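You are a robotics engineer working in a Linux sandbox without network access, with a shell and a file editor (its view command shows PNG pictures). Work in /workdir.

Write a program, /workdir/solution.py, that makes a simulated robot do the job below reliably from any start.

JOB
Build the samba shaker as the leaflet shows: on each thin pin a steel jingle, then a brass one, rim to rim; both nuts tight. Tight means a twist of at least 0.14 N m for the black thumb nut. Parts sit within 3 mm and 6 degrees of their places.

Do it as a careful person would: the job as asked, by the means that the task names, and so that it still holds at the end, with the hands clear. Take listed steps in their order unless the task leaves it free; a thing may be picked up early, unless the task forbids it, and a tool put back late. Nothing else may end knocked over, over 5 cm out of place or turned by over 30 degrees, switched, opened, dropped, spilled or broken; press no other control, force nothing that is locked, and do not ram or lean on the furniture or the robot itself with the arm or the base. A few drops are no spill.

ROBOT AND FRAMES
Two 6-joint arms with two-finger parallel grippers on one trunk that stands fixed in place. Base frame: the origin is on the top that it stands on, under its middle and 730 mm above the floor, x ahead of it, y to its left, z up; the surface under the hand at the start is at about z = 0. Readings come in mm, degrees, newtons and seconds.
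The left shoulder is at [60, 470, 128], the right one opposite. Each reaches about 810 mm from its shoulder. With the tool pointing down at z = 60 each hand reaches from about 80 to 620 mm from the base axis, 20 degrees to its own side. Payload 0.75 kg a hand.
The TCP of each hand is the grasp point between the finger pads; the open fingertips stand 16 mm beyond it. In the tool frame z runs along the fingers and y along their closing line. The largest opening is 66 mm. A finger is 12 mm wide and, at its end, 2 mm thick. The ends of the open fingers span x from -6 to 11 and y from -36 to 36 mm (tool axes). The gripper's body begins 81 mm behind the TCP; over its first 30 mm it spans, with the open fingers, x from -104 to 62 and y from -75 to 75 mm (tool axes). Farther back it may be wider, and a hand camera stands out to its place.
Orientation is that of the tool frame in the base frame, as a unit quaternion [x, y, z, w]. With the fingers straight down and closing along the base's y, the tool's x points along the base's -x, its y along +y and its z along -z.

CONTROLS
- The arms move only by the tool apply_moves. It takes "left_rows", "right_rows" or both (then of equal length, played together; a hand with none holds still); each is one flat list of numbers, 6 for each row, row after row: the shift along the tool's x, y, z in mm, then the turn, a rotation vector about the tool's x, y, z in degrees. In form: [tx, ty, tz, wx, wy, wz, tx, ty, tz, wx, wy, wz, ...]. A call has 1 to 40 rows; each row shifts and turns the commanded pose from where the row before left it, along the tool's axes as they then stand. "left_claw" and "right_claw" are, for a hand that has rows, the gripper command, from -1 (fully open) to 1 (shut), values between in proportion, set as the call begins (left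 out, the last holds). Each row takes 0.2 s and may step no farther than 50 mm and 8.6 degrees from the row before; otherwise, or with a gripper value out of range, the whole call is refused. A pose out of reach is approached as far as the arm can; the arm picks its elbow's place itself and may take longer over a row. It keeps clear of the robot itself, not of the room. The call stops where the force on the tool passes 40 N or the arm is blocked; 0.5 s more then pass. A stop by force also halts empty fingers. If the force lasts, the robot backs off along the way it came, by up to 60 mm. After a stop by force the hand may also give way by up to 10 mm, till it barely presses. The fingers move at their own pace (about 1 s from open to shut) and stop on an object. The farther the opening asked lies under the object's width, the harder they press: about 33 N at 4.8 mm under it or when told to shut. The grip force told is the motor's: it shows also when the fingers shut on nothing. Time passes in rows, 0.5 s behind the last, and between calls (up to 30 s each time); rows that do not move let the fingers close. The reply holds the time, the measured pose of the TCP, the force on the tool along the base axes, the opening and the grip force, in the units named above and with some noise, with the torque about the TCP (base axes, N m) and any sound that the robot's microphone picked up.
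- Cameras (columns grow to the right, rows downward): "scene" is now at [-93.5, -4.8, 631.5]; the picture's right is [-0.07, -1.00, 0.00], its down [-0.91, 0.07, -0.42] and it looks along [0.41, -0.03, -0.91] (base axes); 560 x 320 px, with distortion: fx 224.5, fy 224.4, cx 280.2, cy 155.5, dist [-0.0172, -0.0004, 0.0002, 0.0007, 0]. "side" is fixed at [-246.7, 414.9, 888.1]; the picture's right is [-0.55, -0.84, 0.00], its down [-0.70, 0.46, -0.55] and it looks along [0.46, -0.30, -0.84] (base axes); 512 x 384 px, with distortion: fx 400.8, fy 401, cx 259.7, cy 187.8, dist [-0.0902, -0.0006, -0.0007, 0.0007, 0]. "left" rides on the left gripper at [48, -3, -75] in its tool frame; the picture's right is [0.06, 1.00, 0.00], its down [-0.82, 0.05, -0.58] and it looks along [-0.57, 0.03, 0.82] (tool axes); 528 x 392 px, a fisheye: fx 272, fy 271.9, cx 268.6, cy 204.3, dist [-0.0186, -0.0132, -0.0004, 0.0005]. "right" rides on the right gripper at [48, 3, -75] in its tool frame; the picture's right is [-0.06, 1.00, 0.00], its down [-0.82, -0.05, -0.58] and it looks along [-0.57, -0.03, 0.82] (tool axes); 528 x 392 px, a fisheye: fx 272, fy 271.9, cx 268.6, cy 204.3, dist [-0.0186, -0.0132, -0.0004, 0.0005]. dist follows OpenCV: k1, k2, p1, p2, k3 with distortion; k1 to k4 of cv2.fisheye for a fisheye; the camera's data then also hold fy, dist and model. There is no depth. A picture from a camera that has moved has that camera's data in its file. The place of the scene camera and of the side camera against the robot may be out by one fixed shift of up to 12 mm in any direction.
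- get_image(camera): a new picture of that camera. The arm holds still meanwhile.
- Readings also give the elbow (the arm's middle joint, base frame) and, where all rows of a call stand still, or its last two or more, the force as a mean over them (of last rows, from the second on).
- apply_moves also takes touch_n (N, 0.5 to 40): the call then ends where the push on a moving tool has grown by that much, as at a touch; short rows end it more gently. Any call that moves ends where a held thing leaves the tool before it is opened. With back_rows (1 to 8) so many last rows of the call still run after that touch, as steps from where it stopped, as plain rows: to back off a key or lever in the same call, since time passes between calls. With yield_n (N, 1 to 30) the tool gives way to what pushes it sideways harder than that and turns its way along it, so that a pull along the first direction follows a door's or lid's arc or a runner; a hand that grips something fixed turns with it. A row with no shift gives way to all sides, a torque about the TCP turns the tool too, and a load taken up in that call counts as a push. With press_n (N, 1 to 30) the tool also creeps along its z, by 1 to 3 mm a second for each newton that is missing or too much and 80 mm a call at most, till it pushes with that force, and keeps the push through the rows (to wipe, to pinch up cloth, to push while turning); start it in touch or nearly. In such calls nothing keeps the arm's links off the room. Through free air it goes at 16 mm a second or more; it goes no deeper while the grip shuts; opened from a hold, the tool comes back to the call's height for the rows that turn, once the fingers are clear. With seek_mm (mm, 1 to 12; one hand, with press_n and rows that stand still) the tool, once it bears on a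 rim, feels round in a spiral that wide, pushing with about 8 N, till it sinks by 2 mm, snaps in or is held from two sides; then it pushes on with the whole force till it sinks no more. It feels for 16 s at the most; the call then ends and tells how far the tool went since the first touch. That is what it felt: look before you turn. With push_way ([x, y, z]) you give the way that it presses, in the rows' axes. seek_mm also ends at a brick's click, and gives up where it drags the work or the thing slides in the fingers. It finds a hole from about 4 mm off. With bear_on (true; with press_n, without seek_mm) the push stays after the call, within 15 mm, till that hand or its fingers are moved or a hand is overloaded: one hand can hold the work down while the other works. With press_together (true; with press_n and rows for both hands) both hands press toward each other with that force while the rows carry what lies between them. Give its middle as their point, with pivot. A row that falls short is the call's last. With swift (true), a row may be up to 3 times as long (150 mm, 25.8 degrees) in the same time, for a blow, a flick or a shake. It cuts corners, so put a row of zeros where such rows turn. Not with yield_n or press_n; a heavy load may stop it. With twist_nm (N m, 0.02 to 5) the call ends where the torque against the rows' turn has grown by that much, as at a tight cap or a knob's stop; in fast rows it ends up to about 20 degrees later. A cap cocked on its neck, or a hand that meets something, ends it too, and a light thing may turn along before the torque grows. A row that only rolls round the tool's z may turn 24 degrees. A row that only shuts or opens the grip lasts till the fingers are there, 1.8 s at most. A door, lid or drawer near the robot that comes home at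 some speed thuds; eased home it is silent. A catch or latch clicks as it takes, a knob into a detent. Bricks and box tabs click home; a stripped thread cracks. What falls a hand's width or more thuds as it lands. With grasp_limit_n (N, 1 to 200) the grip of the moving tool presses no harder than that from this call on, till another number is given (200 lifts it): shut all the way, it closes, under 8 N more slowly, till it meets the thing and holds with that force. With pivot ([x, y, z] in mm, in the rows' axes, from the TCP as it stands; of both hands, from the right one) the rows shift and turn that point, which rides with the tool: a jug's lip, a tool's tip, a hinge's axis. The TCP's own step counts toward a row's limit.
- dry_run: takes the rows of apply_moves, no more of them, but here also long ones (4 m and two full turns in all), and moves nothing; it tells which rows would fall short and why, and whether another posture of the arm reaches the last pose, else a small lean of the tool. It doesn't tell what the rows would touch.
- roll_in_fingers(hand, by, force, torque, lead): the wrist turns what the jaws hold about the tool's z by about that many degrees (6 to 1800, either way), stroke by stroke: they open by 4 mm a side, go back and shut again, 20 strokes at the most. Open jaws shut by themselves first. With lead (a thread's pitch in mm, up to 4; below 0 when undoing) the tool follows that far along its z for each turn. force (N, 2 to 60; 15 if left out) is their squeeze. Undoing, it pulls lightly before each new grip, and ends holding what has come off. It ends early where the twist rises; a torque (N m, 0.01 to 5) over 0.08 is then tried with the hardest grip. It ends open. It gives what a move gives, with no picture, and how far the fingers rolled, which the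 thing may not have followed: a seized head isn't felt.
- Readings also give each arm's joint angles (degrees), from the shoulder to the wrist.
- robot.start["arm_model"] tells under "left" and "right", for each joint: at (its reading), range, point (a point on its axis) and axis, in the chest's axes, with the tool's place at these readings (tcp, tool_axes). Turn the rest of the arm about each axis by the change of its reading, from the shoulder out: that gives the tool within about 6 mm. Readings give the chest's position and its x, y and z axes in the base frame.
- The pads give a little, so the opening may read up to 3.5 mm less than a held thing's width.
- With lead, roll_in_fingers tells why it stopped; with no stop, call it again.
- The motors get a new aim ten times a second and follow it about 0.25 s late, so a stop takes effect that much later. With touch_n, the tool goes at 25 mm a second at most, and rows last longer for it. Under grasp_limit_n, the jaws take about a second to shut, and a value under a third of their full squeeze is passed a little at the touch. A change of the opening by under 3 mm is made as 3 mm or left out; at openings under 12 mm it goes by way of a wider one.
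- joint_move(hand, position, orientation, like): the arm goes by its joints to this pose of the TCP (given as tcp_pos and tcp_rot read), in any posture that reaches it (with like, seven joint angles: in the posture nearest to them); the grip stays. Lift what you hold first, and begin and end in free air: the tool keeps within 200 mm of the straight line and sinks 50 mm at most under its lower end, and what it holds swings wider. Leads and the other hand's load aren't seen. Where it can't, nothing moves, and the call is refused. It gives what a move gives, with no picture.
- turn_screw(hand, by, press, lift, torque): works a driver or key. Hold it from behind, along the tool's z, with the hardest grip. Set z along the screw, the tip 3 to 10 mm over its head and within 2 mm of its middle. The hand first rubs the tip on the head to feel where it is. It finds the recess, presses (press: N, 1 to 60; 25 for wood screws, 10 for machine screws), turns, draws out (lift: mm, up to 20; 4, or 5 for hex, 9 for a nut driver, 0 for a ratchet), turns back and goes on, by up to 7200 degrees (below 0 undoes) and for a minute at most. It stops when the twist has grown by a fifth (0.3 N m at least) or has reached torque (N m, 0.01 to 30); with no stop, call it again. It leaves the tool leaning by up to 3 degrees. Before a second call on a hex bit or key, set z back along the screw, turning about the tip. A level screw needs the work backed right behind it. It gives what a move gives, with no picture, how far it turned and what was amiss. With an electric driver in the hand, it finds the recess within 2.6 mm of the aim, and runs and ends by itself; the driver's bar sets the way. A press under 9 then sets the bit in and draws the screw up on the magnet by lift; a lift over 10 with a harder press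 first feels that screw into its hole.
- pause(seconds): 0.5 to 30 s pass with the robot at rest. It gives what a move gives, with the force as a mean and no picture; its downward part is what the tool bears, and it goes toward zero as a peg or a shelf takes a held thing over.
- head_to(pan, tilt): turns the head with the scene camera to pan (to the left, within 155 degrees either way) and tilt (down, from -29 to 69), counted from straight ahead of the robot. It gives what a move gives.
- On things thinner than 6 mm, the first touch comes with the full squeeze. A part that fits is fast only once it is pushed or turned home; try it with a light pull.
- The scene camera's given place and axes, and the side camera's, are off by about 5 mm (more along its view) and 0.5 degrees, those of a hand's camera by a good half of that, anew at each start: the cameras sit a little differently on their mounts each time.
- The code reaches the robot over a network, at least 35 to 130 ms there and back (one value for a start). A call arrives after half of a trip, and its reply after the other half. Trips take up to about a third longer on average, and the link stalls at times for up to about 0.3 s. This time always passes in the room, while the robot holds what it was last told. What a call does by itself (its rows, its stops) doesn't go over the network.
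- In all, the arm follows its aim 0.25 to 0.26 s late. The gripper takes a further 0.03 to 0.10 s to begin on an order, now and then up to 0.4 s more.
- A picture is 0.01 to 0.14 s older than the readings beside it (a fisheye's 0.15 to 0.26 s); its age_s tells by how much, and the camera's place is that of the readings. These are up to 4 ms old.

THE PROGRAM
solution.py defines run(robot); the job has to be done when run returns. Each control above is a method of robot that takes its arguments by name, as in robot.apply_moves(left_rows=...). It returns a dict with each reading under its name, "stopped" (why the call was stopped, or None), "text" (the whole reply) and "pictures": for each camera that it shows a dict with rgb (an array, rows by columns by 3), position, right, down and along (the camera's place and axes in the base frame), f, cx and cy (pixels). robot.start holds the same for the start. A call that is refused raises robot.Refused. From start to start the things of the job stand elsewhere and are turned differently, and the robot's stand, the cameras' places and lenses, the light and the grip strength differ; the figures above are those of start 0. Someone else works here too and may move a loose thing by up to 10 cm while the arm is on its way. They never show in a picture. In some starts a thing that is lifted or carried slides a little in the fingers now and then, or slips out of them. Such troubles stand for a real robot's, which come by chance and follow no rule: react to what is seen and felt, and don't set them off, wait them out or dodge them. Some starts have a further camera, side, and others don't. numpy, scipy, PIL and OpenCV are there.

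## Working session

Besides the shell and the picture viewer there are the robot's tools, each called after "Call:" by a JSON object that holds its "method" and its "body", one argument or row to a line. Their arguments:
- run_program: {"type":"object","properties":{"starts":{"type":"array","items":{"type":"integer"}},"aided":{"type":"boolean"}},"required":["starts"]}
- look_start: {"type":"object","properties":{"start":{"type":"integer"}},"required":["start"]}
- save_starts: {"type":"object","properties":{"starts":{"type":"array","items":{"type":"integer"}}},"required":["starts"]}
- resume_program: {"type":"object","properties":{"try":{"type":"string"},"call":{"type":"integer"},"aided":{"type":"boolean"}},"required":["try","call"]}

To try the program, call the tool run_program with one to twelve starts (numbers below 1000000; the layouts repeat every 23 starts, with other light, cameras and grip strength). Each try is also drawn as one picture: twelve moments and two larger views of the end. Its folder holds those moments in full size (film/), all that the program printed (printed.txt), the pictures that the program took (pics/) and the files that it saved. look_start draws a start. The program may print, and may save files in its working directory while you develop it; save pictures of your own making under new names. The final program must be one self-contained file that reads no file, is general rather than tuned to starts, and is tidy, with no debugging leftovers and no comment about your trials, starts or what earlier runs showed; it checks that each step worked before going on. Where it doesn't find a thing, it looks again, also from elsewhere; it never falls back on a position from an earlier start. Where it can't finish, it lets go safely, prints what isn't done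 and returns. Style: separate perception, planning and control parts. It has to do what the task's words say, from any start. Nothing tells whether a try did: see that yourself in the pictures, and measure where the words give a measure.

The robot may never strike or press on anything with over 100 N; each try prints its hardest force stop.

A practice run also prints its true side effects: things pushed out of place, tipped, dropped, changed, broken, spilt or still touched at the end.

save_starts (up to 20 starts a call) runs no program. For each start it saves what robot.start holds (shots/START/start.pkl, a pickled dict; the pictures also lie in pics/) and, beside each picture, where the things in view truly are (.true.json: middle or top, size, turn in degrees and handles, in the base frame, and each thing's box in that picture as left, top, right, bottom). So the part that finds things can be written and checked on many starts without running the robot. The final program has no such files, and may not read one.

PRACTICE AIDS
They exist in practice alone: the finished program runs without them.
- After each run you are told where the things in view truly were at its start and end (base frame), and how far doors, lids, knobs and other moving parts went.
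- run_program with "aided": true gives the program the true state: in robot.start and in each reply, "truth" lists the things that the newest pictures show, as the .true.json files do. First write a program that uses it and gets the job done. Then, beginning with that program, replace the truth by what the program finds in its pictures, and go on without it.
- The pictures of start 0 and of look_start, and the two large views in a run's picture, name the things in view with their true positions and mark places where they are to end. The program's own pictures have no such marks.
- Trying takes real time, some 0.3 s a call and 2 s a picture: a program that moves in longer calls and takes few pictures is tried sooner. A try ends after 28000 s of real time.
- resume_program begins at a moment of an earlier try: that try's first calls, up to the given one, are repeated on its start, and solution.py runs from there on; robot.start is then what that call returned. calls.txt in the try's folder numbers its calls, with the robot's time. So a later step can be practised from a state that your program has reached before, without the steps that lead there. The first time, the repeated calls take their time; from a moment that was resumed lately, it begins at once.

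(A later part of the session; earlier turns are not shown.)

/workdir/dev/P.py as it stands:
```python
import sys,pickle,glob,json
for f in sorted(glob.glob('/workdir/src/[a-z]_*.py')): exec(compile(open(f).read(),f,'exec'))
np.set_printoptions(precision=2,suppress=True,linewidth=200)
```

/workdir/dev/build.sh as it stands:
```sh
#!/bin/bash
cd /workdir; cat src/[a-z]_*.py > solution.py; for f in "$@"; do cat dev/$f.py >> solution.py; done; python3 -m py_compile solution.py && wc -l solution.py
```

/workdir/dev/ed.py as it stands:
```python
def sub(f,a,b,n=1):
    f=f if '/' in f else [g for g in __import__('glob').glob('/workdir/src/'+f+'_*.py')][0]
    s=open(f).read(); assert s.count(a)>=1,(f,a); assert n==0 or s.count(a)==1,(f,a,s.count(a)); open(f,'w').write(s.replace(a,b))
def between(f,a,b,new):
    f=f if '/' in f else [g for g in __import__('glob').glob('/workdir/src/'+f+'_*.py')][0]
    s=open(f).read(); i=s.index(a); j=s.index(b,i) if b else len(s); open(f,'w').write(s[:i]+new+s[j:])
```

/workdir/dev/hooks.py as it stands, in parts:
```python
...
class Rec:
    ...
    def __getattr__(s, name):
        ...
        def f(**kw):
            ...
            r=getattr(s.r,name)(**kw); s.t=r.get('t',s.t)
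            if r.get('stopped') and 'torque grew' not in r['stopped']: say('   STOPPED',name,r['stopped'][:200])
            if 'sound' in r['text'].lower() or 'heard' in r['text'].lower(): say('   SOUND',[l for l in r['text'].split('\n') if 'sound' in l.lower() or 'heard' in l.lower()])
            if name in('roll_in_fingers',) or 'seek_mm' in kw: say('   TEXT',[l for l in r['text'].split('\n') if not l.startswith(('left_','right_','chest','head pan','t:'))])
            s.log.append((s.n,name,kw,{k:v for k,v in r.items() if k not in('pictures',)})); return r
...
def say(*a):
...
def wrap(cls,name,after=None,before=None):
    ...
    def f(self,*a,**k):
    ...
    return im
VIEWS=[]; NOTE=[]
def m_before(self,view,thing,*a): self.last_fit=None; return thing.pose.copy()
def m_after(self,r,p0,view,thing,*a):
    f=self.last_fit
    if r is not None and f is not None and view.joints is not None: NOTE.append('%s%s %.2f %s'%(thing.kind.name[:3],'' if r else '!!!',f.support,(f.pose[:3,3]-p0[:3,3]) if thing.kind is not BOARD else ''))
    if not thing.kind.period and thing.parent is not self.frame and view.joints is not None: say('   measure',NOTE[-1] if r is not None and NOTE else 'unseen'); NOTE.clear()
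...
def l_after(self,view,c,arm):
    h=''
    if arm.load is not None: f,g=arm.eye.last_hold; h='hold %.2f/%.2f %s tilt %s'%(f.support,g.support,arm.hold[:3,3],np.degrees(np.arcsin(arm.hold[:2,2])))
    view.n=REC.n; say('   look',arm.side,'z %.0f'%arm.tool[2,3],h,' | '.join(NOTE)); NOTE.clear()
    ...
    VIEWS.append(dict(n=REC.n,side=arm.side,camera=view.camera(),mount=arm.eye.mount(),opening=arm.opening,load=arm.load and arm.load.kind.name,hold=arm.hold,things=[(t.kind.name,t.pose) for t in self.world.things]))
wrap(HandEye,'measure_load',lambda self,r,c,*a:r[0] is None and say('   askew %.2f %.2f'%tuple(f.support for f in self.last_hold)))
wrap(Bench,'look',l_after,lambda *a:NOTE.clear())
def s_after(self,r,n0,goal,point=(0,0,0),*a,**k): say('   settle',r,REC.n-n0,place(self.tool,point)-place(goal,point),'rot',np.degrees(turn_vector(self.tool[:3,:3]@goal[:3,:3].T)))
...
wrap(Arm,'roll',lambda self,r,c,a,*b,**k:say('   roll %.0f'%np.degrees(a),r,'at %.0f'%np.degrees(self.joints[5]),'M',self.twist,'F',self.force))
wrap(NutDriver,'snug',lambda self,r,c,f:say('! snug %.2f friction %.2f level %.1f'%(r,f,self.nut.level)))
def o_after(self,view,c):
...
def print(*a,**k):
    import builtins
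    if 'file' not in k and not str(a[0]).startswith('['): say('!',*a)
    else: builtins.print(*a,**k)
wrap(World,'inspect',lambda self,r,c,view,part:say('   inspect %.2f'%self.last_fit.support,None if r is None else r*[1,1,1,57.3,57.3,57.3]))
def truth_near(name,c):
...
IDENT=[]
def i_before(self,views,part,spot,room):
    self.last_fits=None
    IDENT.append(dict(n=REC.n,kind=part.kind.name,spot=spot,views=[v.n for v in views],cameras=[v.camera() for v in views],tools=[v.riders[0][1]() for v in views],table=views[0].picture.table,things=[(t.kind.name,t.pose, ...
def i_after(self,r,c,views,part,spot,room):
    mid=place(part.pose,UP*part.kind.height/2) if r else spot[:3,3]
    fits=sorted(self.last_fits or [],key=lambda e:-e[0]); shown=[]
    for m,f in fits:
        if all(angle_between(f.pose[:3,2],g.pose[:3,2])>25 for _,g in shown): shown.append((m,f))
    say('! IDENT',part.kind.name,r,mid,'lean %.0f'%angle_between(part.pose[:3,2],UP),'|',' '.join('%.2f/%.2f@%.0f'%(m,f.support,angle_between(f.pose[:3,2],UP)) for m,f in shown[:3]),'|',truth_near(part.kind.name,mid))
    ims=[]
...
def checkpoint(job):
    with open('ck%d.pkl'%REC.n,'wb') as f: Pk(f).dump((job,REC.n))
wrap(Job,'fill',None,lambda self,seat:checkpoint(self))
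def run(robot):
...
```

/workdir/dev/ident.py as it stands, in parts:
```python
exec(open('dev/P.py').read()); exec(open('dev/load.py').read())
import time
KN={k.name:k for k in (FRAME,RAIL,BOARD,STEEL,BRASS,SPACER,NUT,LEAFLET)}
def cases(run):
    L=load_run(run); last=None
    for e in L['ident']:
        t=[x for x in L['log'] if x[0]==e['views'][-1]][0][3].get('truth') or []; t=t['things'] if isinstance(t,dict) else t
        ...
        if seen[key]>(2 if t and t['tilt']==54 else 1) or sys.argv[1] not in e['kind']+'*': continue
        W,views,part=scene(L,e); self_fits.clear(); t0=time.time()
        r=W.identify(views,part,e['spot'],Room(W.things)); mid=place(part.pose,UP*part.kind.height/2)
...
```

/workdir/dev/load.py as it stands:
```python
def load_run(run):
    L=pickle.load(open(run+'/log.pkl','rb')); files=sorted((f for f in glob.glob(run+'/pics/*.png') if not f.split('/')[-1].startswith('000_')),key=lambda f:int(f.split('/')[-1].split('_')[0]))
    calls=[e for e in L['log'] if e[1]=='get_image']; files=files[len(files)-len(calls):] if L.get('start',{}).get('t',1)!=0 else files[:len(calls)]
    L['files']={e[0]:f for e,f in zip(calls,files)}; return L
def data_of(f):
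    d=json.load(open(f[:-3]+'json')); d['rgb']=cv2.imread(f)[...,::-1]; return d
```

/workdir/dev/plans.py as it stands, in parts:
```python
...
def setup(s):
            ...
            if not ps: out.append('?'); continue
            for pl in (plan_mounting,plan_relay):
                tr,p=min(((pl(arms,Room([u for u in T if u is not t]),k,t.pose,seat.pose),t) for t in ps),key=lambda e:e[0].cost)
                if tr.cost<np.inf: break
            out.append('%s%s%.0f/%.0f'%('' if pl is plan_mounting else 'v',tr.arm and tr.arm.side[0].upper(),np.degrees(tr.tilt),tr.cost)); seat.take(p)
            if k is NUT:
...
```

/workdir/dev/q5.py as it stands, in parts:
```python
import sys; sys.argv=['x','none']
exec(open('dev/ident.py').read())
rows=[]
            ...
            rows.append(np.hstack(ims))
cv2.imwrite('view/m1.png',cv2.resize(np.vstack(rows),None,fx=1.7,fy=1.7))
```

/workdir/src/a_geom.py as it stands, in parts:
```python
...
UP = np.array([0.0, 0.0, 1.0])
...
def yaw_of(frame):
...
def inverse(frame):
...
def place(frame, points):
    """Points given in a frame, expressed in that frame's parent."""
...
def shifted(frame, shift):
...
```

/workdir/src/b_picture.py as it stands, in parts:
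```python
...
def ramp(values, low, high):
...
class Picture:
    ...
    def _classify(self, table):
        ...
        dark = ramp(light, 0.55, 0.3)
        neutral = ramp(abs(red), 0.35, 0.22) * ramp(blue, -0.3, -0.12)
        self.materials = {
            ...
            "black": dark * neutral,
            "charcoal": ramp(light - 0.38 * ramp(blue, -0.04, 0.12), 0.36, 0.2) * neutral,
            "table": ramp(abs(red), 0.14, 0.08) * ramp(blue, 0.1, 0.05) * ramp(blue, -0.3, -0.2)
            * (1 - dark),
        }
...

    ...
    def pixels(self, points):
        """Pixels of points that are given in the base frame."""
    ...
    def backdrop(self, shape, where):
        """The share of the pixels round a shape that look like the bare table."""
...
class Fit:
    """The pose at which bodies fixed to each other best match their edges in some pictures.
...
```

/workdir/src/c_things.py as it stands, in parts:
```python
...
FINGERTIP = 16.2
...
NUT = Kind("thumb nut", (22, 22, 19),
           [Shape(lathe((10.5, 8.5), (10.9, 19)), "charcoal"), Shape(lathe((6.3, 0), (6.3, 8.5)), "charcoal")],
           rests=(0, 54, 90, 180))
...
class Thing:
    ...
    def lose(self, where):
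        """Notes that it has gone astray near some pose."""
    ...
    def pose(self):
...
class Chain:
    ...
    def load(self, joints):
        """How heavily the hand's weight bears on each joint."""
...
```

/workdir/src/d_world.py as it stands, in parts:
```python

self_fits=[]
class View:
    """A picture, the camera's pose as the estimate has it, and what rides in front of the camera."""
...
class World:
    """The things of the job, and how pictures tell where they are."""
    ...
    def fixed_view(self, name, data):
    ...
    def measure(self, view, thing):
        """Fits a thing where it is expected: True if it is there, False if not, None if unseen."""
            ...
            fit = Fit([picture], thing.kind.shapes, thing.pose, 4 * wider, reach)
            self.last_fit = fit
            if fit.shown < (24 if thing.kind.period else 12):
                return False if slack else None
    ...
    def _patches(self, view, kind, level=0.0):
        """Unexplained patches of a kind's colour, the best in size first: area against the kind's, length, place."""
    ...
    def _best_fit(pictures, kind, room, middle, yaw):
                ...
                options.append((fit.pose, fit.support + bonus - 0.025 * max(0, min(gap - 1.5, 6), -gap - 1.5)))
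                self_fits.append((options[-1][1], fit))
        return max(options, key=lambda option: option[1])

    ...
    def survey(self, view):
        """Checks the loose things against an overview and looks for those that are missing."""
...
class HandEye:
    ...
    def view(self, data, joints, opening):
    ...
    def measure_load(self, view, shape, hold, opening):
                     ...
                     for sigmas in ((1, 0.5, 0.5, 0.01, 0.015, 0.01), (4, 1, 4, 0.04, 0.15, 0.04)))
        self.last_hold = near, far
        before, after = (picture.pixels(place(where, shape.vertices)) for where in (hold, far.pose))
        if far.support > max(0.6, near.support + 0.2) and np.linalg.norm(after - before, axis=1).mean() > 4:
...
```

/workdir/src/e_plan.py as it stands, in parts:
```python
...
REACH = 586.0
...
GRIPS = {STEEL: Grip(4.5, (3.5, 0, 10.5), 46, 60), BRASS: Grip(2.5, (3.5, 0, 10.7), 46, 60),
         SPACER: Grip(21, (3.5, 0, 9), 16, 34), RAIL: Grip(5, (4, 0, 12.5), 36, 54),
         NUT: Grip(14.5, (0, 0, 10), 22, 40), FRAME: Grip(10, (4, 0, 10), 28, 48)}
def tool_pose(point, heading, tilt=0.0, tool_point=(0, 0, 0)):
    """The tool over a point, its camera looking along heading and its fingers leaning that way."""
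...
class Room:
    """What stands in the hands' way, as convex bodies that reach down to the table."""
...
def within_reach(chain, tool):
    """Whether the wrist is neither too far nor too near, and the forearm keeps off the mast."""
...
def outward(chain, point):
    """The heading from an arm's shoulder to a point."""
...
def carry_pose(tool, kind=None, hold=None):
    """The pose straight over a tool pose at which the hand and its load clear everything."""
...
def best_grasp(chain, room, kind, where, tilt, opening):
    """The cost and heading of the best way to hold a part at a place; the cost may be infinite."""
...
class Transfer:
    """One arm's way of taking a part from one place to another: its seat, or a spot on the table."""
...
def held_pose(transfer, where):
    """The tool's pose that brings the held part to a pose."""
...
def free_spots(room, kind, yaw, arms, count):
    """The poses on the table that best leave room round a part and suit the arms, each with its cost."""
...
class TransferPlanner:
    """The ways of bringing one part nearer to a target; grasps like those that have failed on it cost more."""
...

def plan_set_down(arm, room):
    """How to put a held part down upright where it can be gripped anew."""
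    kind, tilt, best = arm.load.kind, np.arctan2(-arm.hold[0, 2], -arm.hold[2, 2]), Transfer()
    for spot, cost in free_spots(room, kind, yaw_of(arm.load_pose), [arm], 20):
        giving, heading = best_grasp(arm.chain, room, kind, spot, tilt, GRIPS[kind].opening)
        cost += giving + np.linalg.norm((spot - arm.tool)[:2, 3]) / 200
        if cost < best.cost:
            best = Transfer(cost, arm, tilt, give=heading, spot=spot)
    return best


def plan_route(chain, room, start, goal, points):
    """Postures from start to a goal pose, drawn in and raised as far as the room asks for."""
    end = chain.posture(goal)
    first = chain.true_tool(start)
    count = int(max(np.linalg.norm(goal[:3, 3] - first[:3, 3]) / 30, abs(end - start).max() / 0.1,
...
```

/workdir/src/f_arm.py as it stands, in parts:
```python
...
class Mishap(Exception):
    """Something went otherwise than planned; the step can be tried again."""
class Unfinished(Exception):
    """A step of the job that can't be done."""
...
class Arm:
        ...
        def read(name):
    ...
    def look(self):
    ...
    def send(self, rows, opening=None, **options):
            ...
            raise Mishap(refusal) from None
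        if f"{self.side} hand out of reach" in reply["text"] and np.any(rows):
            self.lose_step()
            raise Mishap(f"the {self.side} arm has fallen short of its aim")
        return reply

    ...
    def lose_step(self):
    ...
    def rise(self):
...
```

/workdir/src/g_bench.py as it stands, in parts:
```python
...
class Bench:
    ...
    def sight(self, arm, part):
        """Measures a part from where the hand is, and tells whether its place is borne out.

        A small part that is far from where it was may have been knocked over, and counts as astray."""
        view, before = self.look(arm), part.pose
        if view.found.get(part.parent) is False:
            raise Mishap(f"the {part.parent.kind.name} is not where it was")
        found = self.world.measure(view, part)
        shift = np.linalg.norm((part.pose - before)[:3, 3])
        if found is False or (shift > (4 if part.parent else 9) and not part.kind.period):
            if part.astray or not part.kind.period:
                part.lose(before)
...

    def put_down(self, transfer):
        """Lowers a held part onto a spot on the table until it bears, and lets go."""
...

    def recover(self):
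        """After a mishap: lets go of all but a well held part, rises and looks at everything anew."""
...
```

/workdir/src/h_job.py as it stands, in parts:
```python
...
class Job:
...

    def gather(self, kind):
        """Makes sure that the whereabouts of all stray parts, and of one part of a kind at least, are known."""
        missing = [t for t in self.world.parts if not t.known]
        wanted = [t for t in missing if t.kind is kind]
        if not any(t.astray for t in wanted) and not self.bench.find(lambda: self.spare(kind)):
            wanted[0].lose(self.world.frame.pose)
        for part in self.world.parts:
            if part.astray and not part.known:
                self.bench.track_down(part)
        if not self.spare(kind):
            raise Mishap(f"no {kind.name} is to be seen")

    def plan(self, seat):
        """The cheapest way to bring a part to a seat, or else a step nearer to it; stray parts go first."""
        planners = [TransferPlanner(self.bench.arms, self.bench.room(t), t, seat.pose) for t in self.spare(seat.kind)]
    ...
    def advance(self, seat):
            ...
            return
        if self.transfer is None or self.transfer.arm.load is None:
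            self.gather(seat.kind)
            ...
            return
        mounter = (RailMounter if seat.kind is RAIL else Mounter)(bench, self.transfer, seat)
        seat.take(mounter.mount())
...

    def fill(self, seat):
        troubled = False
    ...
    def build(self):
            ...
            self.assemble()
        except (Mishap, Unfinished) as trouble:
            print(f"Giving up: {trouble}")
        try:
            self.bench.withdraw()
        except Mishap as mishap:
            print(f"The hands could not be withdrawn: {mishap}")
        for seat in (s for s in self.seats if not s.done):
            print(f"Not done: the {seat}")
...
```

```bash
cd /workdir && cat > /tmp/e4.py <<'E'
exec(open('dev/ed.py').read())
sub('g','''        if view.found.get(part.parent) is False:
            raise Mishap(f"the {part.parent.kind.name} is not where it was")
        found = self.world.measure(view, part)
''','''        found = self.world.measure(view, part)
        if not found and view.found.get(part.parent) is False:
            raise Mishap(f"the {part.parent.kind.name} is not where it was")
''')
sub('g','''        """Measures a part from where the hand is, and tells whether its place is borne out.
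''','''        """Measures a part from where the hand is; tells whether its place is borne out, None if it doesn't show.
''')
sub('f','''        if f"{self.side} hand out of reach" in reply["text"] and np.any(rows):
            self.lose_step()
            raise Mishap(f"the {self.side} arm has fallen short of its aim")
''','''        if f"{self.side} hand out of reach" in reply["text"]:
            self.lose_step()
            if np.any(rows):
                raise Mishap(f"the {self.side} arm has fallen short of its aim")
''')
between('e','def plan_set_down(','def plan_route(','''def plan_set_down(arm, room):
    """The tool's pose that puts a held part down where it can be gripped anew, upright if that can be done."""
    kind, tilt, options = arm.load.kind, np.arctan2(-arm.hold[0, 2], -arm.hold[2, 2]), [(np.inf, None)]
    for spot, cost in free_spots(room, kind, yaw_of(arm.load_pose), [arm], 20):
        giving, heading = best_grasp(arm.chain, room, kind, spot, tilt, GRIPS[kind].opening)
        options.append((cost + giving + np.linalg.norm((spot - arm.tool)[:2, 3]) / 200,
                        held_pose(Transfer(arm=arm, tilt=tilt, give=heading), spot)))
        plain = tool_pose(spot[:3, 3], outward(arm.chain, spot[:3, 3]))
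        if within_reach(arm.chain, carry_pose(plain)) and not kind.period:
            lowest = min(place(plain @ arm.hold, kind.body)[:, 2].min(), -FINGERTIP - 1)
            options.append((cost + 100, shifted(plain, -UP * lowest)))
    return min(options, key=lambda option: option[0])[1]


''')
between('g','    def put_down(','    def recover(','''    def put_down(self, arm, goal):
        """Lowers a held part to where a pose of the tool has it, or until it bears, and lets go."""
        where = goal @ arm.hold
        self.use(arm)
        arm.travel(self.room(), carry_pose(goal, arm.load.kind, arm.hold))
        self.look(arm)
        goal = where @ inverse(arm.hold)
        arm.poise(goal, 26 if arm.askew else 8)
        arm.dip(goal, arm.hold[:3, 3], 2, patience=2)
        self.release(arm)
        arm.rise()

    def set_down(self, arm):
        goal = plan_set_down(arm, self.room())
        if goal is None:
            raise Mishap(f"there is no room to put the {arm.load.kind.name} down")
        self.put_down(arm, goal)

''')
between('h','    def gather(','    def plan(','''    def gather(self, kind):
        """Makes sure that the whereabouts of all stray parts, and of one part of a kind at least, are known."""
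        for _ in range(2):
            missing = [t for t in self.world.parts if t.kind is kind and not t.known]
            if not any(t.astray for t in missing) and not self.bench.find(lambda: self.spare(kind)):
                missing[0].lose(self.world.frame.pose)
            for part in self.world.parts:
                if part.astray and not part.known:
                    self.bench.track_down(part)
            if self.spare(kind):
                return
        raise Unfinished(f"no {kind.name} is to be seen")

''')
between('h','        if self.transfer is None or self.transfer.arm.load is None:','        mounter = (','''        carrier = next((arm for arm in bench.arms if arm.load is not None), None)
        if carrier is None:
            self.gather(seat.kind)
            for part in filter(seat.fits, self.spare(seat.kind)):
                seat.take(part)
                return
            self.transfer, part = self.plan(seat)
            bench.pick(self.transfer, part)
        elif self.transfer is None or (carrier.askew and self.transfer.spot is None):
            bench.set_down(carrier)
            return
        if self.transfer.spot is not None:
            transfer, self.transfer = self.transfer, None
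            bench.put_down(transfer.arm, held_pose(transfer, transfer.spot))
            return
''')
between('h','    def fill(','        except (Mishap, Unfinished) as trouble','''    def persist(self, step, done):
        """Repeats a step, with a fresh start after each mishap; tells whether it got done."""
        troubled = False
        for _ in range(self.ATTEMPTS):
            try:
                if troubled:
                    self.bench.recover()
                troubled = False
                step()
                if done():
                    return True
            except Mishap as mishap:
                print(f"Trying again: {mishap}")
                troubled = True
        return False

    def fill(self, seat):
        if not seat.done and not self.persist(lambda: self.advance(seat), lambda: seat.done):
            raise Unfinished(f"the {seat} could not be fitted")

    def assemble(self):
        for seat in self.seats:
            self.fill(seat)

    def build(self):
        try:
            if not self.persist(self.bench.calibrate, lambda: True):
                raise Unfinished("the hands can't look round")
            self.assemble()
''')
sub('h','except (Mishap, Unfinished) as trouble','except Unfinished as trouble')
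between('h','        try:\n            self.bench.withdraw()','        for seat in (s for s','''        if not self.persist(self.bench.withdraw, lambda: True):
            print("The hands could not be withdrawn")
''')
sub('d','self_fits=[]\n','')
sub('d','''                self_fits.append((options[-1][1], fit))
''','')
E
python3 /tmp/e4.py && dev/build.sh && sed -n '/def advance/,$p' src/h_job.py
```

```text
2137 solution.py
    def advance(self, seat):
        """Does the next thing that a seat needs."""
        bench, world = self.bench, self.world
        if not bench.find(lambda: world.frame.known):
            raise Unfinished("the frame is nowhere to be seen")
        if seat.filled:
            seat.tight = NutDriver(bench, seat).tighten()
            return
        carrier = next((arm for arm in bench.arms if arm.load is not None), None)
        if carrier is None:
            self.gather(seat.kind)
            for part in filter(seat.fits, self.spare(seat.kind)):
                seat.take(part)
                return
            self.transfer, part = self.plan(seat)
            bench.pick(self.transfer, part)
        elif self.transfer is None or (carrier.askew and self.transfer.spot is None):
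            bench.set_down(carrier)
            return
        if self.transfer.spot is not None:
            transfer, self.transfer = self.transfer, None
            bench.put_down(transfer.arm, held_pose(transfer, transfer.spot))
            return
        mounter = (RailMounter if seat.kind is RAIL else Mounter)(bench, self.transfer, seat)
        seat.take(mounter.mount())
        if not mounter.sits_well(seat.part):
            seat.part.lose(seat.pose)

    def persist(self, step, done):
        """Repeats a step, with a fresh start after each mishap; tells whether it got done."""
        troubled = False
        for _ in range(self.ATTEMPTS):
            try:
                if troubled:
                    self.bench.recover()
                troubled = False
                step()
                if done():
                    return True
            except Mishap as mishap:
                print(f"Trying again: {mishap}")
                troubled = True
        return False

    def fill(self, seat):
        if not seat.done and not self.persist(lambda: self.advance(seat), lambda: seat.done):
            raise Unfinished(f"the {seat} could not be fitted")

    def assemble(self):
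        for seat in self.seats:
            self.fill(seat)

    def build(self):
        try:
            if not self.persist(self.bench.calibrate, lambda: True):
                raise Unfinished("the hands can't look round")
            self.assemble()
        except Unfinished as trouble:
            print(f"Giving up: {trouble}")
        if not self.persist(self.bench.withdraw, lambda: True):
            print("The hands could not be withdrawn")
        for seat in (s for s in self.seats if not s.done):
            print(f"Not done: the {seat}")


def run(robot):
    Job(robot).build()
```

```bash
cd /workdir && cat > /tmp/e5.py <<'E'
exec(open('dev/ed.py').read())
sub('d','            self.last_fit = fit\n','')
sub('d','        self.last_fit = fit\n','')
sub('d','        self.last_hold = near, far\n','')
H='dev/hooks.py'
sub(H,'VIEWS=[]; NOTE=[]\n','''VIEWS=[]; NOTE=[]; FITS=[]; HOLD=[]
wrap(Fit,'__init__',lambda self,*a,**k:FITS.append(self))
''')
sub(H,'self.last_fit=None; return','FITS.clear(); return')
sub(H,'    f=self.last_fit\n','    f=FITS[-1] if FITS else None\n')
sub(H,"NOTE.append('%s%s %.2f %s'%(thing.kind.name[:3],'' if r else '!!!',","NOTE.append('%s%s %.2f %s'%(thing.kind.name[:3],('' if len(FITS)<2 else 'WIDE') if r else '!!!',")
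sub(H,'f,g=arm.eye.last_hold;','f,g=HOLD;')
between(H,"wrap(HandEye,'measure_load'","wrap(Bench,'look'",'''def h_after(self,r,c,*a):
    HOLD[:]=FITS[-2:]
    if r[0] is None or r[1]: say('   SLID' if r[1] else '   askew','%.2f %.2f'%tuple(f.support for f in HOLD))
wrap(HandEye,'measure_load',h_after)
''')
sub(H,'%self.last_fit.support','%FITS[-1].support')
sub(H,'    self.last_fits=None\n','    FITS.clear()\n')
sub(H,"fits=sorted(self.last_fits or [],key=lambda e:-e[0])","fits=sorted(((f.support,f) for f in FITS),key=lambda e:-e[0])")
sub(H,"say('! IDENT',","say('IDENT',")
sub(H,"'%.2f/%.2f@%.0f'%(m,f.support,angle","'%.2f@%.0f'%(m,angle")
sub(H,"say('! snug","say('snug")
sub(H,"if 'file' not in k and not str(a[0]).startswith('['): say('!',*a)","if 'file' not in k and not str(a[0]).startswith('['): say('-' if str(a[0]).startswith('Not done') else '!',*[str(x)[:110] for x in a])")
sub(H,"say('   STOPPED',name,r['stopped'][:200])","say('  STOPPED',name,r['stopped'][:200])\n            if 'out of reach' in r['text']: say('  REACH',[l[-130:] for l in r['text'].split('\\n') if 'out of reach' in l])")
sub(H,"say('   SOUND'","say('  SOUND'")
sub(H,"lambda self,seat:checkpoint(self))","lambda self,seat:seat.done or checkpoint(self))")
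between('dev/x3.py','def assemble(',None,'')
sub('dev/plans.py','''            for pl in (plan_mounting,plan_relay):
                tr,p=min(((pl(arms,Room([u for u in T if u is not t]),k,t.pose,seat.pose),t) for t in ps)''','''            for pl in (TransferPlanner.mounting,TransferPlanner.relay):
                tr,p=min(((pl(TransferPlanner(arms,Room([u for u in T if u is not t]),t,seat.pose)),t) for t in ps)''')
sub('dev/plans.py','pl is plan_mounting','pl is TransferPlanner.mounting')
sub('dev/ident.py',"; self_fits.clear();","; self_fits.clear();")
sub('dev/ident.py',"import time\n","import time\nself_fits=[]; _i=Fit.__init__\ndef _j(s,*a,**k): _i(s,*a,**k); self_fits.append((s.support,s))\nFit.__init__=_j\n")
E
python3 /tmp/e5.py && dev/build.sh hooks x3 && cat > dev/t6.py <<'E'
exec(open('dev/P.py').read()); exec(open('dev/load.py').read()); exec(open('dev/plans.py').read().split("if __name__")[0].split('\n',1)[1])
def check(name,d,s):
    W=World(); v=W.fixed_view('scene',d); W.survey(v); _,T=setup(s); n0=[t for t in W.parts if t.astray]
    err=[min([np.linalg.norm((t.pose-u.pose)[:2,3]) for u in T if u.kind is t.kind] or [-1]) for t in W.things if t.kind is NUT]
    W.survey(W.fixed_view('scene',d))
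    print(name,'missing',[t.kind.name for t in W.everything if not t.known],'nut err',np.round(err),'astray',[t.kind.name for t in W.parts if t.astray])
for i in range(12):
    L=pickle.load(open(f'runs/007_start{i}/log.pkl','rb')); check(i,[e for e in L if e.get('c')=='scene'][0]['r']['pictures']['scene'],i)
for s in range(12,23): check(s,pickle.load(open(f'shots/{s}/start.pkl','rb'))['pictures']['scene'],s)
E
export OMP_NUM_THREADS=1 OPENBLAS_NUM_THREADS=1; (python3 dev/t6.py > /tmp/o1 2>&1 & python3 dev/plans.py $(seq 0 22) > /tmp/o2 2>&1; wait); cat /tmp/o1 /tmp/o2 | cut -c1-200
```

```text
2283 solution.py
0 missing [] nut err [12. 15.] astray []
1 missing [] nut err [13. 11.] astray []
2 missing [] nut err [6. 6.] astray []
3 missing [] nut err [2. 2.] astray []
4 missing [] nut err [24. 22.] astray []
5 missing [] nut err [11. 11.] astray []
6 missing ['thumb nut', 'thumb nut'] nut err [] astray []
7 missing [] nut err [857. 857.] astray []
8 missing [] nut err [10. 10.] astray []
9 missing [] nut err [869.   8.] astray []
10 missing [] nut err [2. 1.] astray []
11 missing [] nut err [315.   9.] astray []
12 missing ['thumb nut'] nut err [7.] astray []
13 missing [] nut err [15. 15.] astray []
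14 missing [] nut err [10. 11.] astray []
15 missing [] nut err [8. 7.] astray []
16 missing [] nut err [ 9. 13.] astray []
17 missing [] nut err [8. 8.] astray []
18 missing [] nut err [6. 6.] astray []
19 missing [] nut err [14. 13.] astray []
20 missing [] nut err [444.  16.] astray []
21 missing [] nut err [2. 1.] astray []
22 missing [] nut err [348.  12.] astray []
0 L0/2 L0/2 L0/2 L0/2 R13/7 R0/6 R0/6 R0/6 L0/2 L0/2 R0/2 L0/3 R25/8 [l0] R25/14 [r0] 14s
1 L0/3 L0/3 L13/4 L25/8 R13/8 R0/6 R0/6 R0/6 R0/2 L0/2 R0/3 R0/4 R19/5 [l0] R0/2 [r0] 13s
2 L0/2 L0/3 L7/4 L25/8 R0/6 R0/6 R0/6 R0/6 L0/2 L0/3 R0/3 R0/4 R7/2 [l0] R0/2 [r0] 16s
3 L0/3 L0/3 L0/3 L13/4 R13/10 R0/8 R0/8 R0/8 L0/2 L0/3 R7/3 L0/3 R25/6 [l0] R0/2 [r0] 12s
4 vL0/5 L13/4 L0/3 L0/3 R0/6 R0/6 R0/6 R7/7 L7/3 R0/3 L0/3 R0/4 R0/2 [r0] R19/5 [l0] 43s
5 L7/3 L19/6 vL0/6 vL0/6 R0/6 R0/6 R0/6 R0/6 R0/2 L0/3 vL7/6 R0/4 R0/2 [l0] R0/2 [r0] 43s
6 L7/3 L19/5 R25/9 vL0/6 R0/6 R0/6 R0/6 R0/6 R0/2 R0/2 R0/3 R0/3 R0/2 [l0] R0/2 [r0] 21s
7 L0/3 L0/3 L19/5 vL0/5 R0/6 R0/6 R0/6 R0/6 R0/2 L0/2 R0/2 R0/4 R0/2 [l0] R0/2 [r0] 21s
8 L0/3 L7/3 R25/9 vL0/6 R0/6 R0/6 R0/6 R0/6 R0/2 L0/2 vL19/8 R0/2 R0/2 [l0] R0/2 [r0] 28s
9 L0/3 L7/3 L25/7 vL0/5 R0/6 R0/6 R0/6 R0/6 R0/2 L0/2 R0/2 R0/4 R0/2 [l0] R0/2 [r0] 20s
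10 L0/3 L0/2 L0/2 L0/2 R0/6 R0/7 R25/11 vR0/9 L0/3 R0/2 L7/3 R13/5 R0/2 [r0] vR0/4 [l0] 28s
11 L0/2 L0/3 L0/3 L13/4 R25/14 R7/9 R0/8 R0/8 R0/2 L0/3 R7/4 L0/4 L13/4 [l0] R0/2 [r0] 11s
12 L0/3 L7/3 L7/3 L19/6 R19/9 R7/7 R0/7 R0/6 R0/2 L0/3 R0/3 L13/5 vR0/5 [l0] R13/4 [r0] 28s
13 L0/3 L0/3 L7/3 L19/6 R7/7 R0/6 R0/6 R0/6 R0/2 L0/3 R7/3 R0/4 L0/3 [l0] R0/2 [r0] 12s
14 L0/2 L0/2 L0/3 L0/3 R19/8 R7/6 R0/6 R0/6 R0/2 L0/2 R7/3 L0/3 L0/3 [l0] R0/2 [r0] 11s
15 L0/3 L13/5 R25/9 vL0/8 R0/6 R0/6 R0/6 R0/6 R0/2 L0/2 R13/5 R0/4 R0/2 [l0] R0/3 [r0] 23s
16 L0/3 L0/2 L0/2 L0/2 R0/6 R0/6 R7/7 R25/10 R0/2 L0/3 L0/2 R0/3 R0/2 [r0] L7/9 [l0] 10s
17 L0/2 L0/2 L0/2 L0/3 R13/7 R0/6 R0/6 R0/6 R0/2 L0/2 R19/21 R0/4 L0/4 [l0] R7/3 [r0] 11s
18 vL0/5 L13/4 L0/3 L0/3 R0/6 R0/6 R0/6 R0/6 L7/2 R0/2 L0/3 L7/4 R0/2 [r0] L0/3 [l0] 43s
19 L0/2 L0/3 L7/3 L25/7 R0/6 R0/6 R0/6 R0/6 R0/2 L0/2 vL0/5 R0/3 L0/3 [l0] R0/3 [r0] 20s
20 L0/2 L0/2 L0/3 L13/4 R13/7 R0/6 R0/6 R0/6 R0/2 L0/2 R0/2 R0/4 L0/3 [l0] R0/2 [r0] 10s
21 L0/3 L0/3 L19/5 vL0/6 R7/7 R0/6 R0/6 R0/6 R0/2 L0/3 vL0/5 R19/6 L0/3 [l0] R0/2 [r0] 26s
22 L0/3 L13/4 vL0/6 vL0/6 R0/6 R0/6 R0/6 R0/6 R0/2 R7/3 R25/7 R0/4 R7/3 [l0] R0/2 [r0] 35s
```

```bash
cd /workdir && cat > /tmp/e6.py <<'E'
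exec(open('dev/ed.py').read())
sub('b','''            "charcoal": ramp(light - 0.38 * ramp(blue, -0.04, 0.12), 0.36, 0.2) * neutral,
''','''            "charcoal": (bluish_dark if self.fisheye else dark) * neutral,
''')
sub('b','''        neutral = ramp(''','''        # From close by, a bluish tint tells glossy dark plastic from a shadow.
        bluish_dark = ramp(light - 0.38 * ramp(blue, -0.04, 0.12), 0.36, 0.2)
        neutral = ramp(''')
E
python3 /tmp/e6.py; OMP_NUM_THREADS=1 python3 dev/t6.py
```

```text
0 missing [] nut err [12. 15.] astray []
1 missing [] nut err [13. 12.] astray []
2 missing [] nut err [6. 6.] astray []
3 missing [] nut err [2. 2.] astray []
4 missing [] nut err [24. 22.] astray []
5 missing [] nut err [11. 11.] astray []
6 missing [] nut err [6. 7.] astray []
7 missing [] nut err [6. 6.] astray []
8 missing [] nut err [10. 10.] astray []
9 missing [] nut err [869.   9.] astray []
10 missing [] nut err [2. 1.] astray []
11 missing [] nut err [10.  8.] astray []
12 missing [] nut err [142.   8.] astray []
13 missing [] nut err [15. 15.] astray []
14 missing [] nut err [10. 11.] astray []
15 missing [] nut err [305.   8.] astray []
16 missing [] nut err [13.  9.] astray []
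17 missing [] nut err [8. 8.] astray []
18 missing [] nut err [282.   7.] astray []
19 missing [] nut err [15. 13.] astray []
20 missing [] nut err [444.  16.] astray []
21 missing [] nut err [2. 1.] astray []
22 missing [] nut err [11. 12.] astray []
```

```bash
cd /workdir && cat > dev/q7.py <<'E'
exec(open('dev/P.py').read().replace('/src/','/'+__import__('sys').argv[1]+'/'))
L=pickle.load(open(f'runs/007_start9/log.pkl','rb')); d=[e for e in L if e.get('c')=='scene'][0]['r']['pictures']['scene']
W=World(); v=W.fixed_view('scene',d); W.survey(v); im=cv2.resize(np.ascontiguousarray(d['rgb'][...,::-1]),None,fx=2.5,fy=2.5,interpolation=cv2.INTER_CUBIC)
for t in W.things:
    if t.kind is NUT: print(t.pose[:3,3]); cv2.circle(im,tuple(int(x*2.5) for x in v.picture.pixels(place(t.pose,UP*10))),22,(255,0,255),1)
for t in W.parts[-2:]: t.known=False
for r,l,s in W._patches(v,NUT)[:5]: print(round(r,2),s[:2,3],v.picture.backdrop(NUT.shape,s))
cv2.imwrite('view/m1.png',im)
E
python3 dev/q7.py src_bak4; python3 dev/q7.py src
```

```text
[-87.95 597.57   0.  ]
[ 151.4  -236.38    0.  ]
0.78 [-87.25 603.49] 0.5099415183067322
0.71 [ 154.11 -239.42] 1.0
0.69 [ 187.25 -332.57] 1.0
108.09 [ 37.54 493.77] 0.0
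113.24 [  32.53 -496.55] 0.0
[-87.7  600.99   0.  ]
[ 151.25 -236.4     0.  ]
0.78 [-87.32 602.58] 0.5099415183067322
0.71 [ 154.15 -239.73] 1.0
0.69 [ 187.32 -332.89] 1.0
107.16 [ 37.36 492.97] 0.0
112.26 [  32.7  -496.99] 0.0
```

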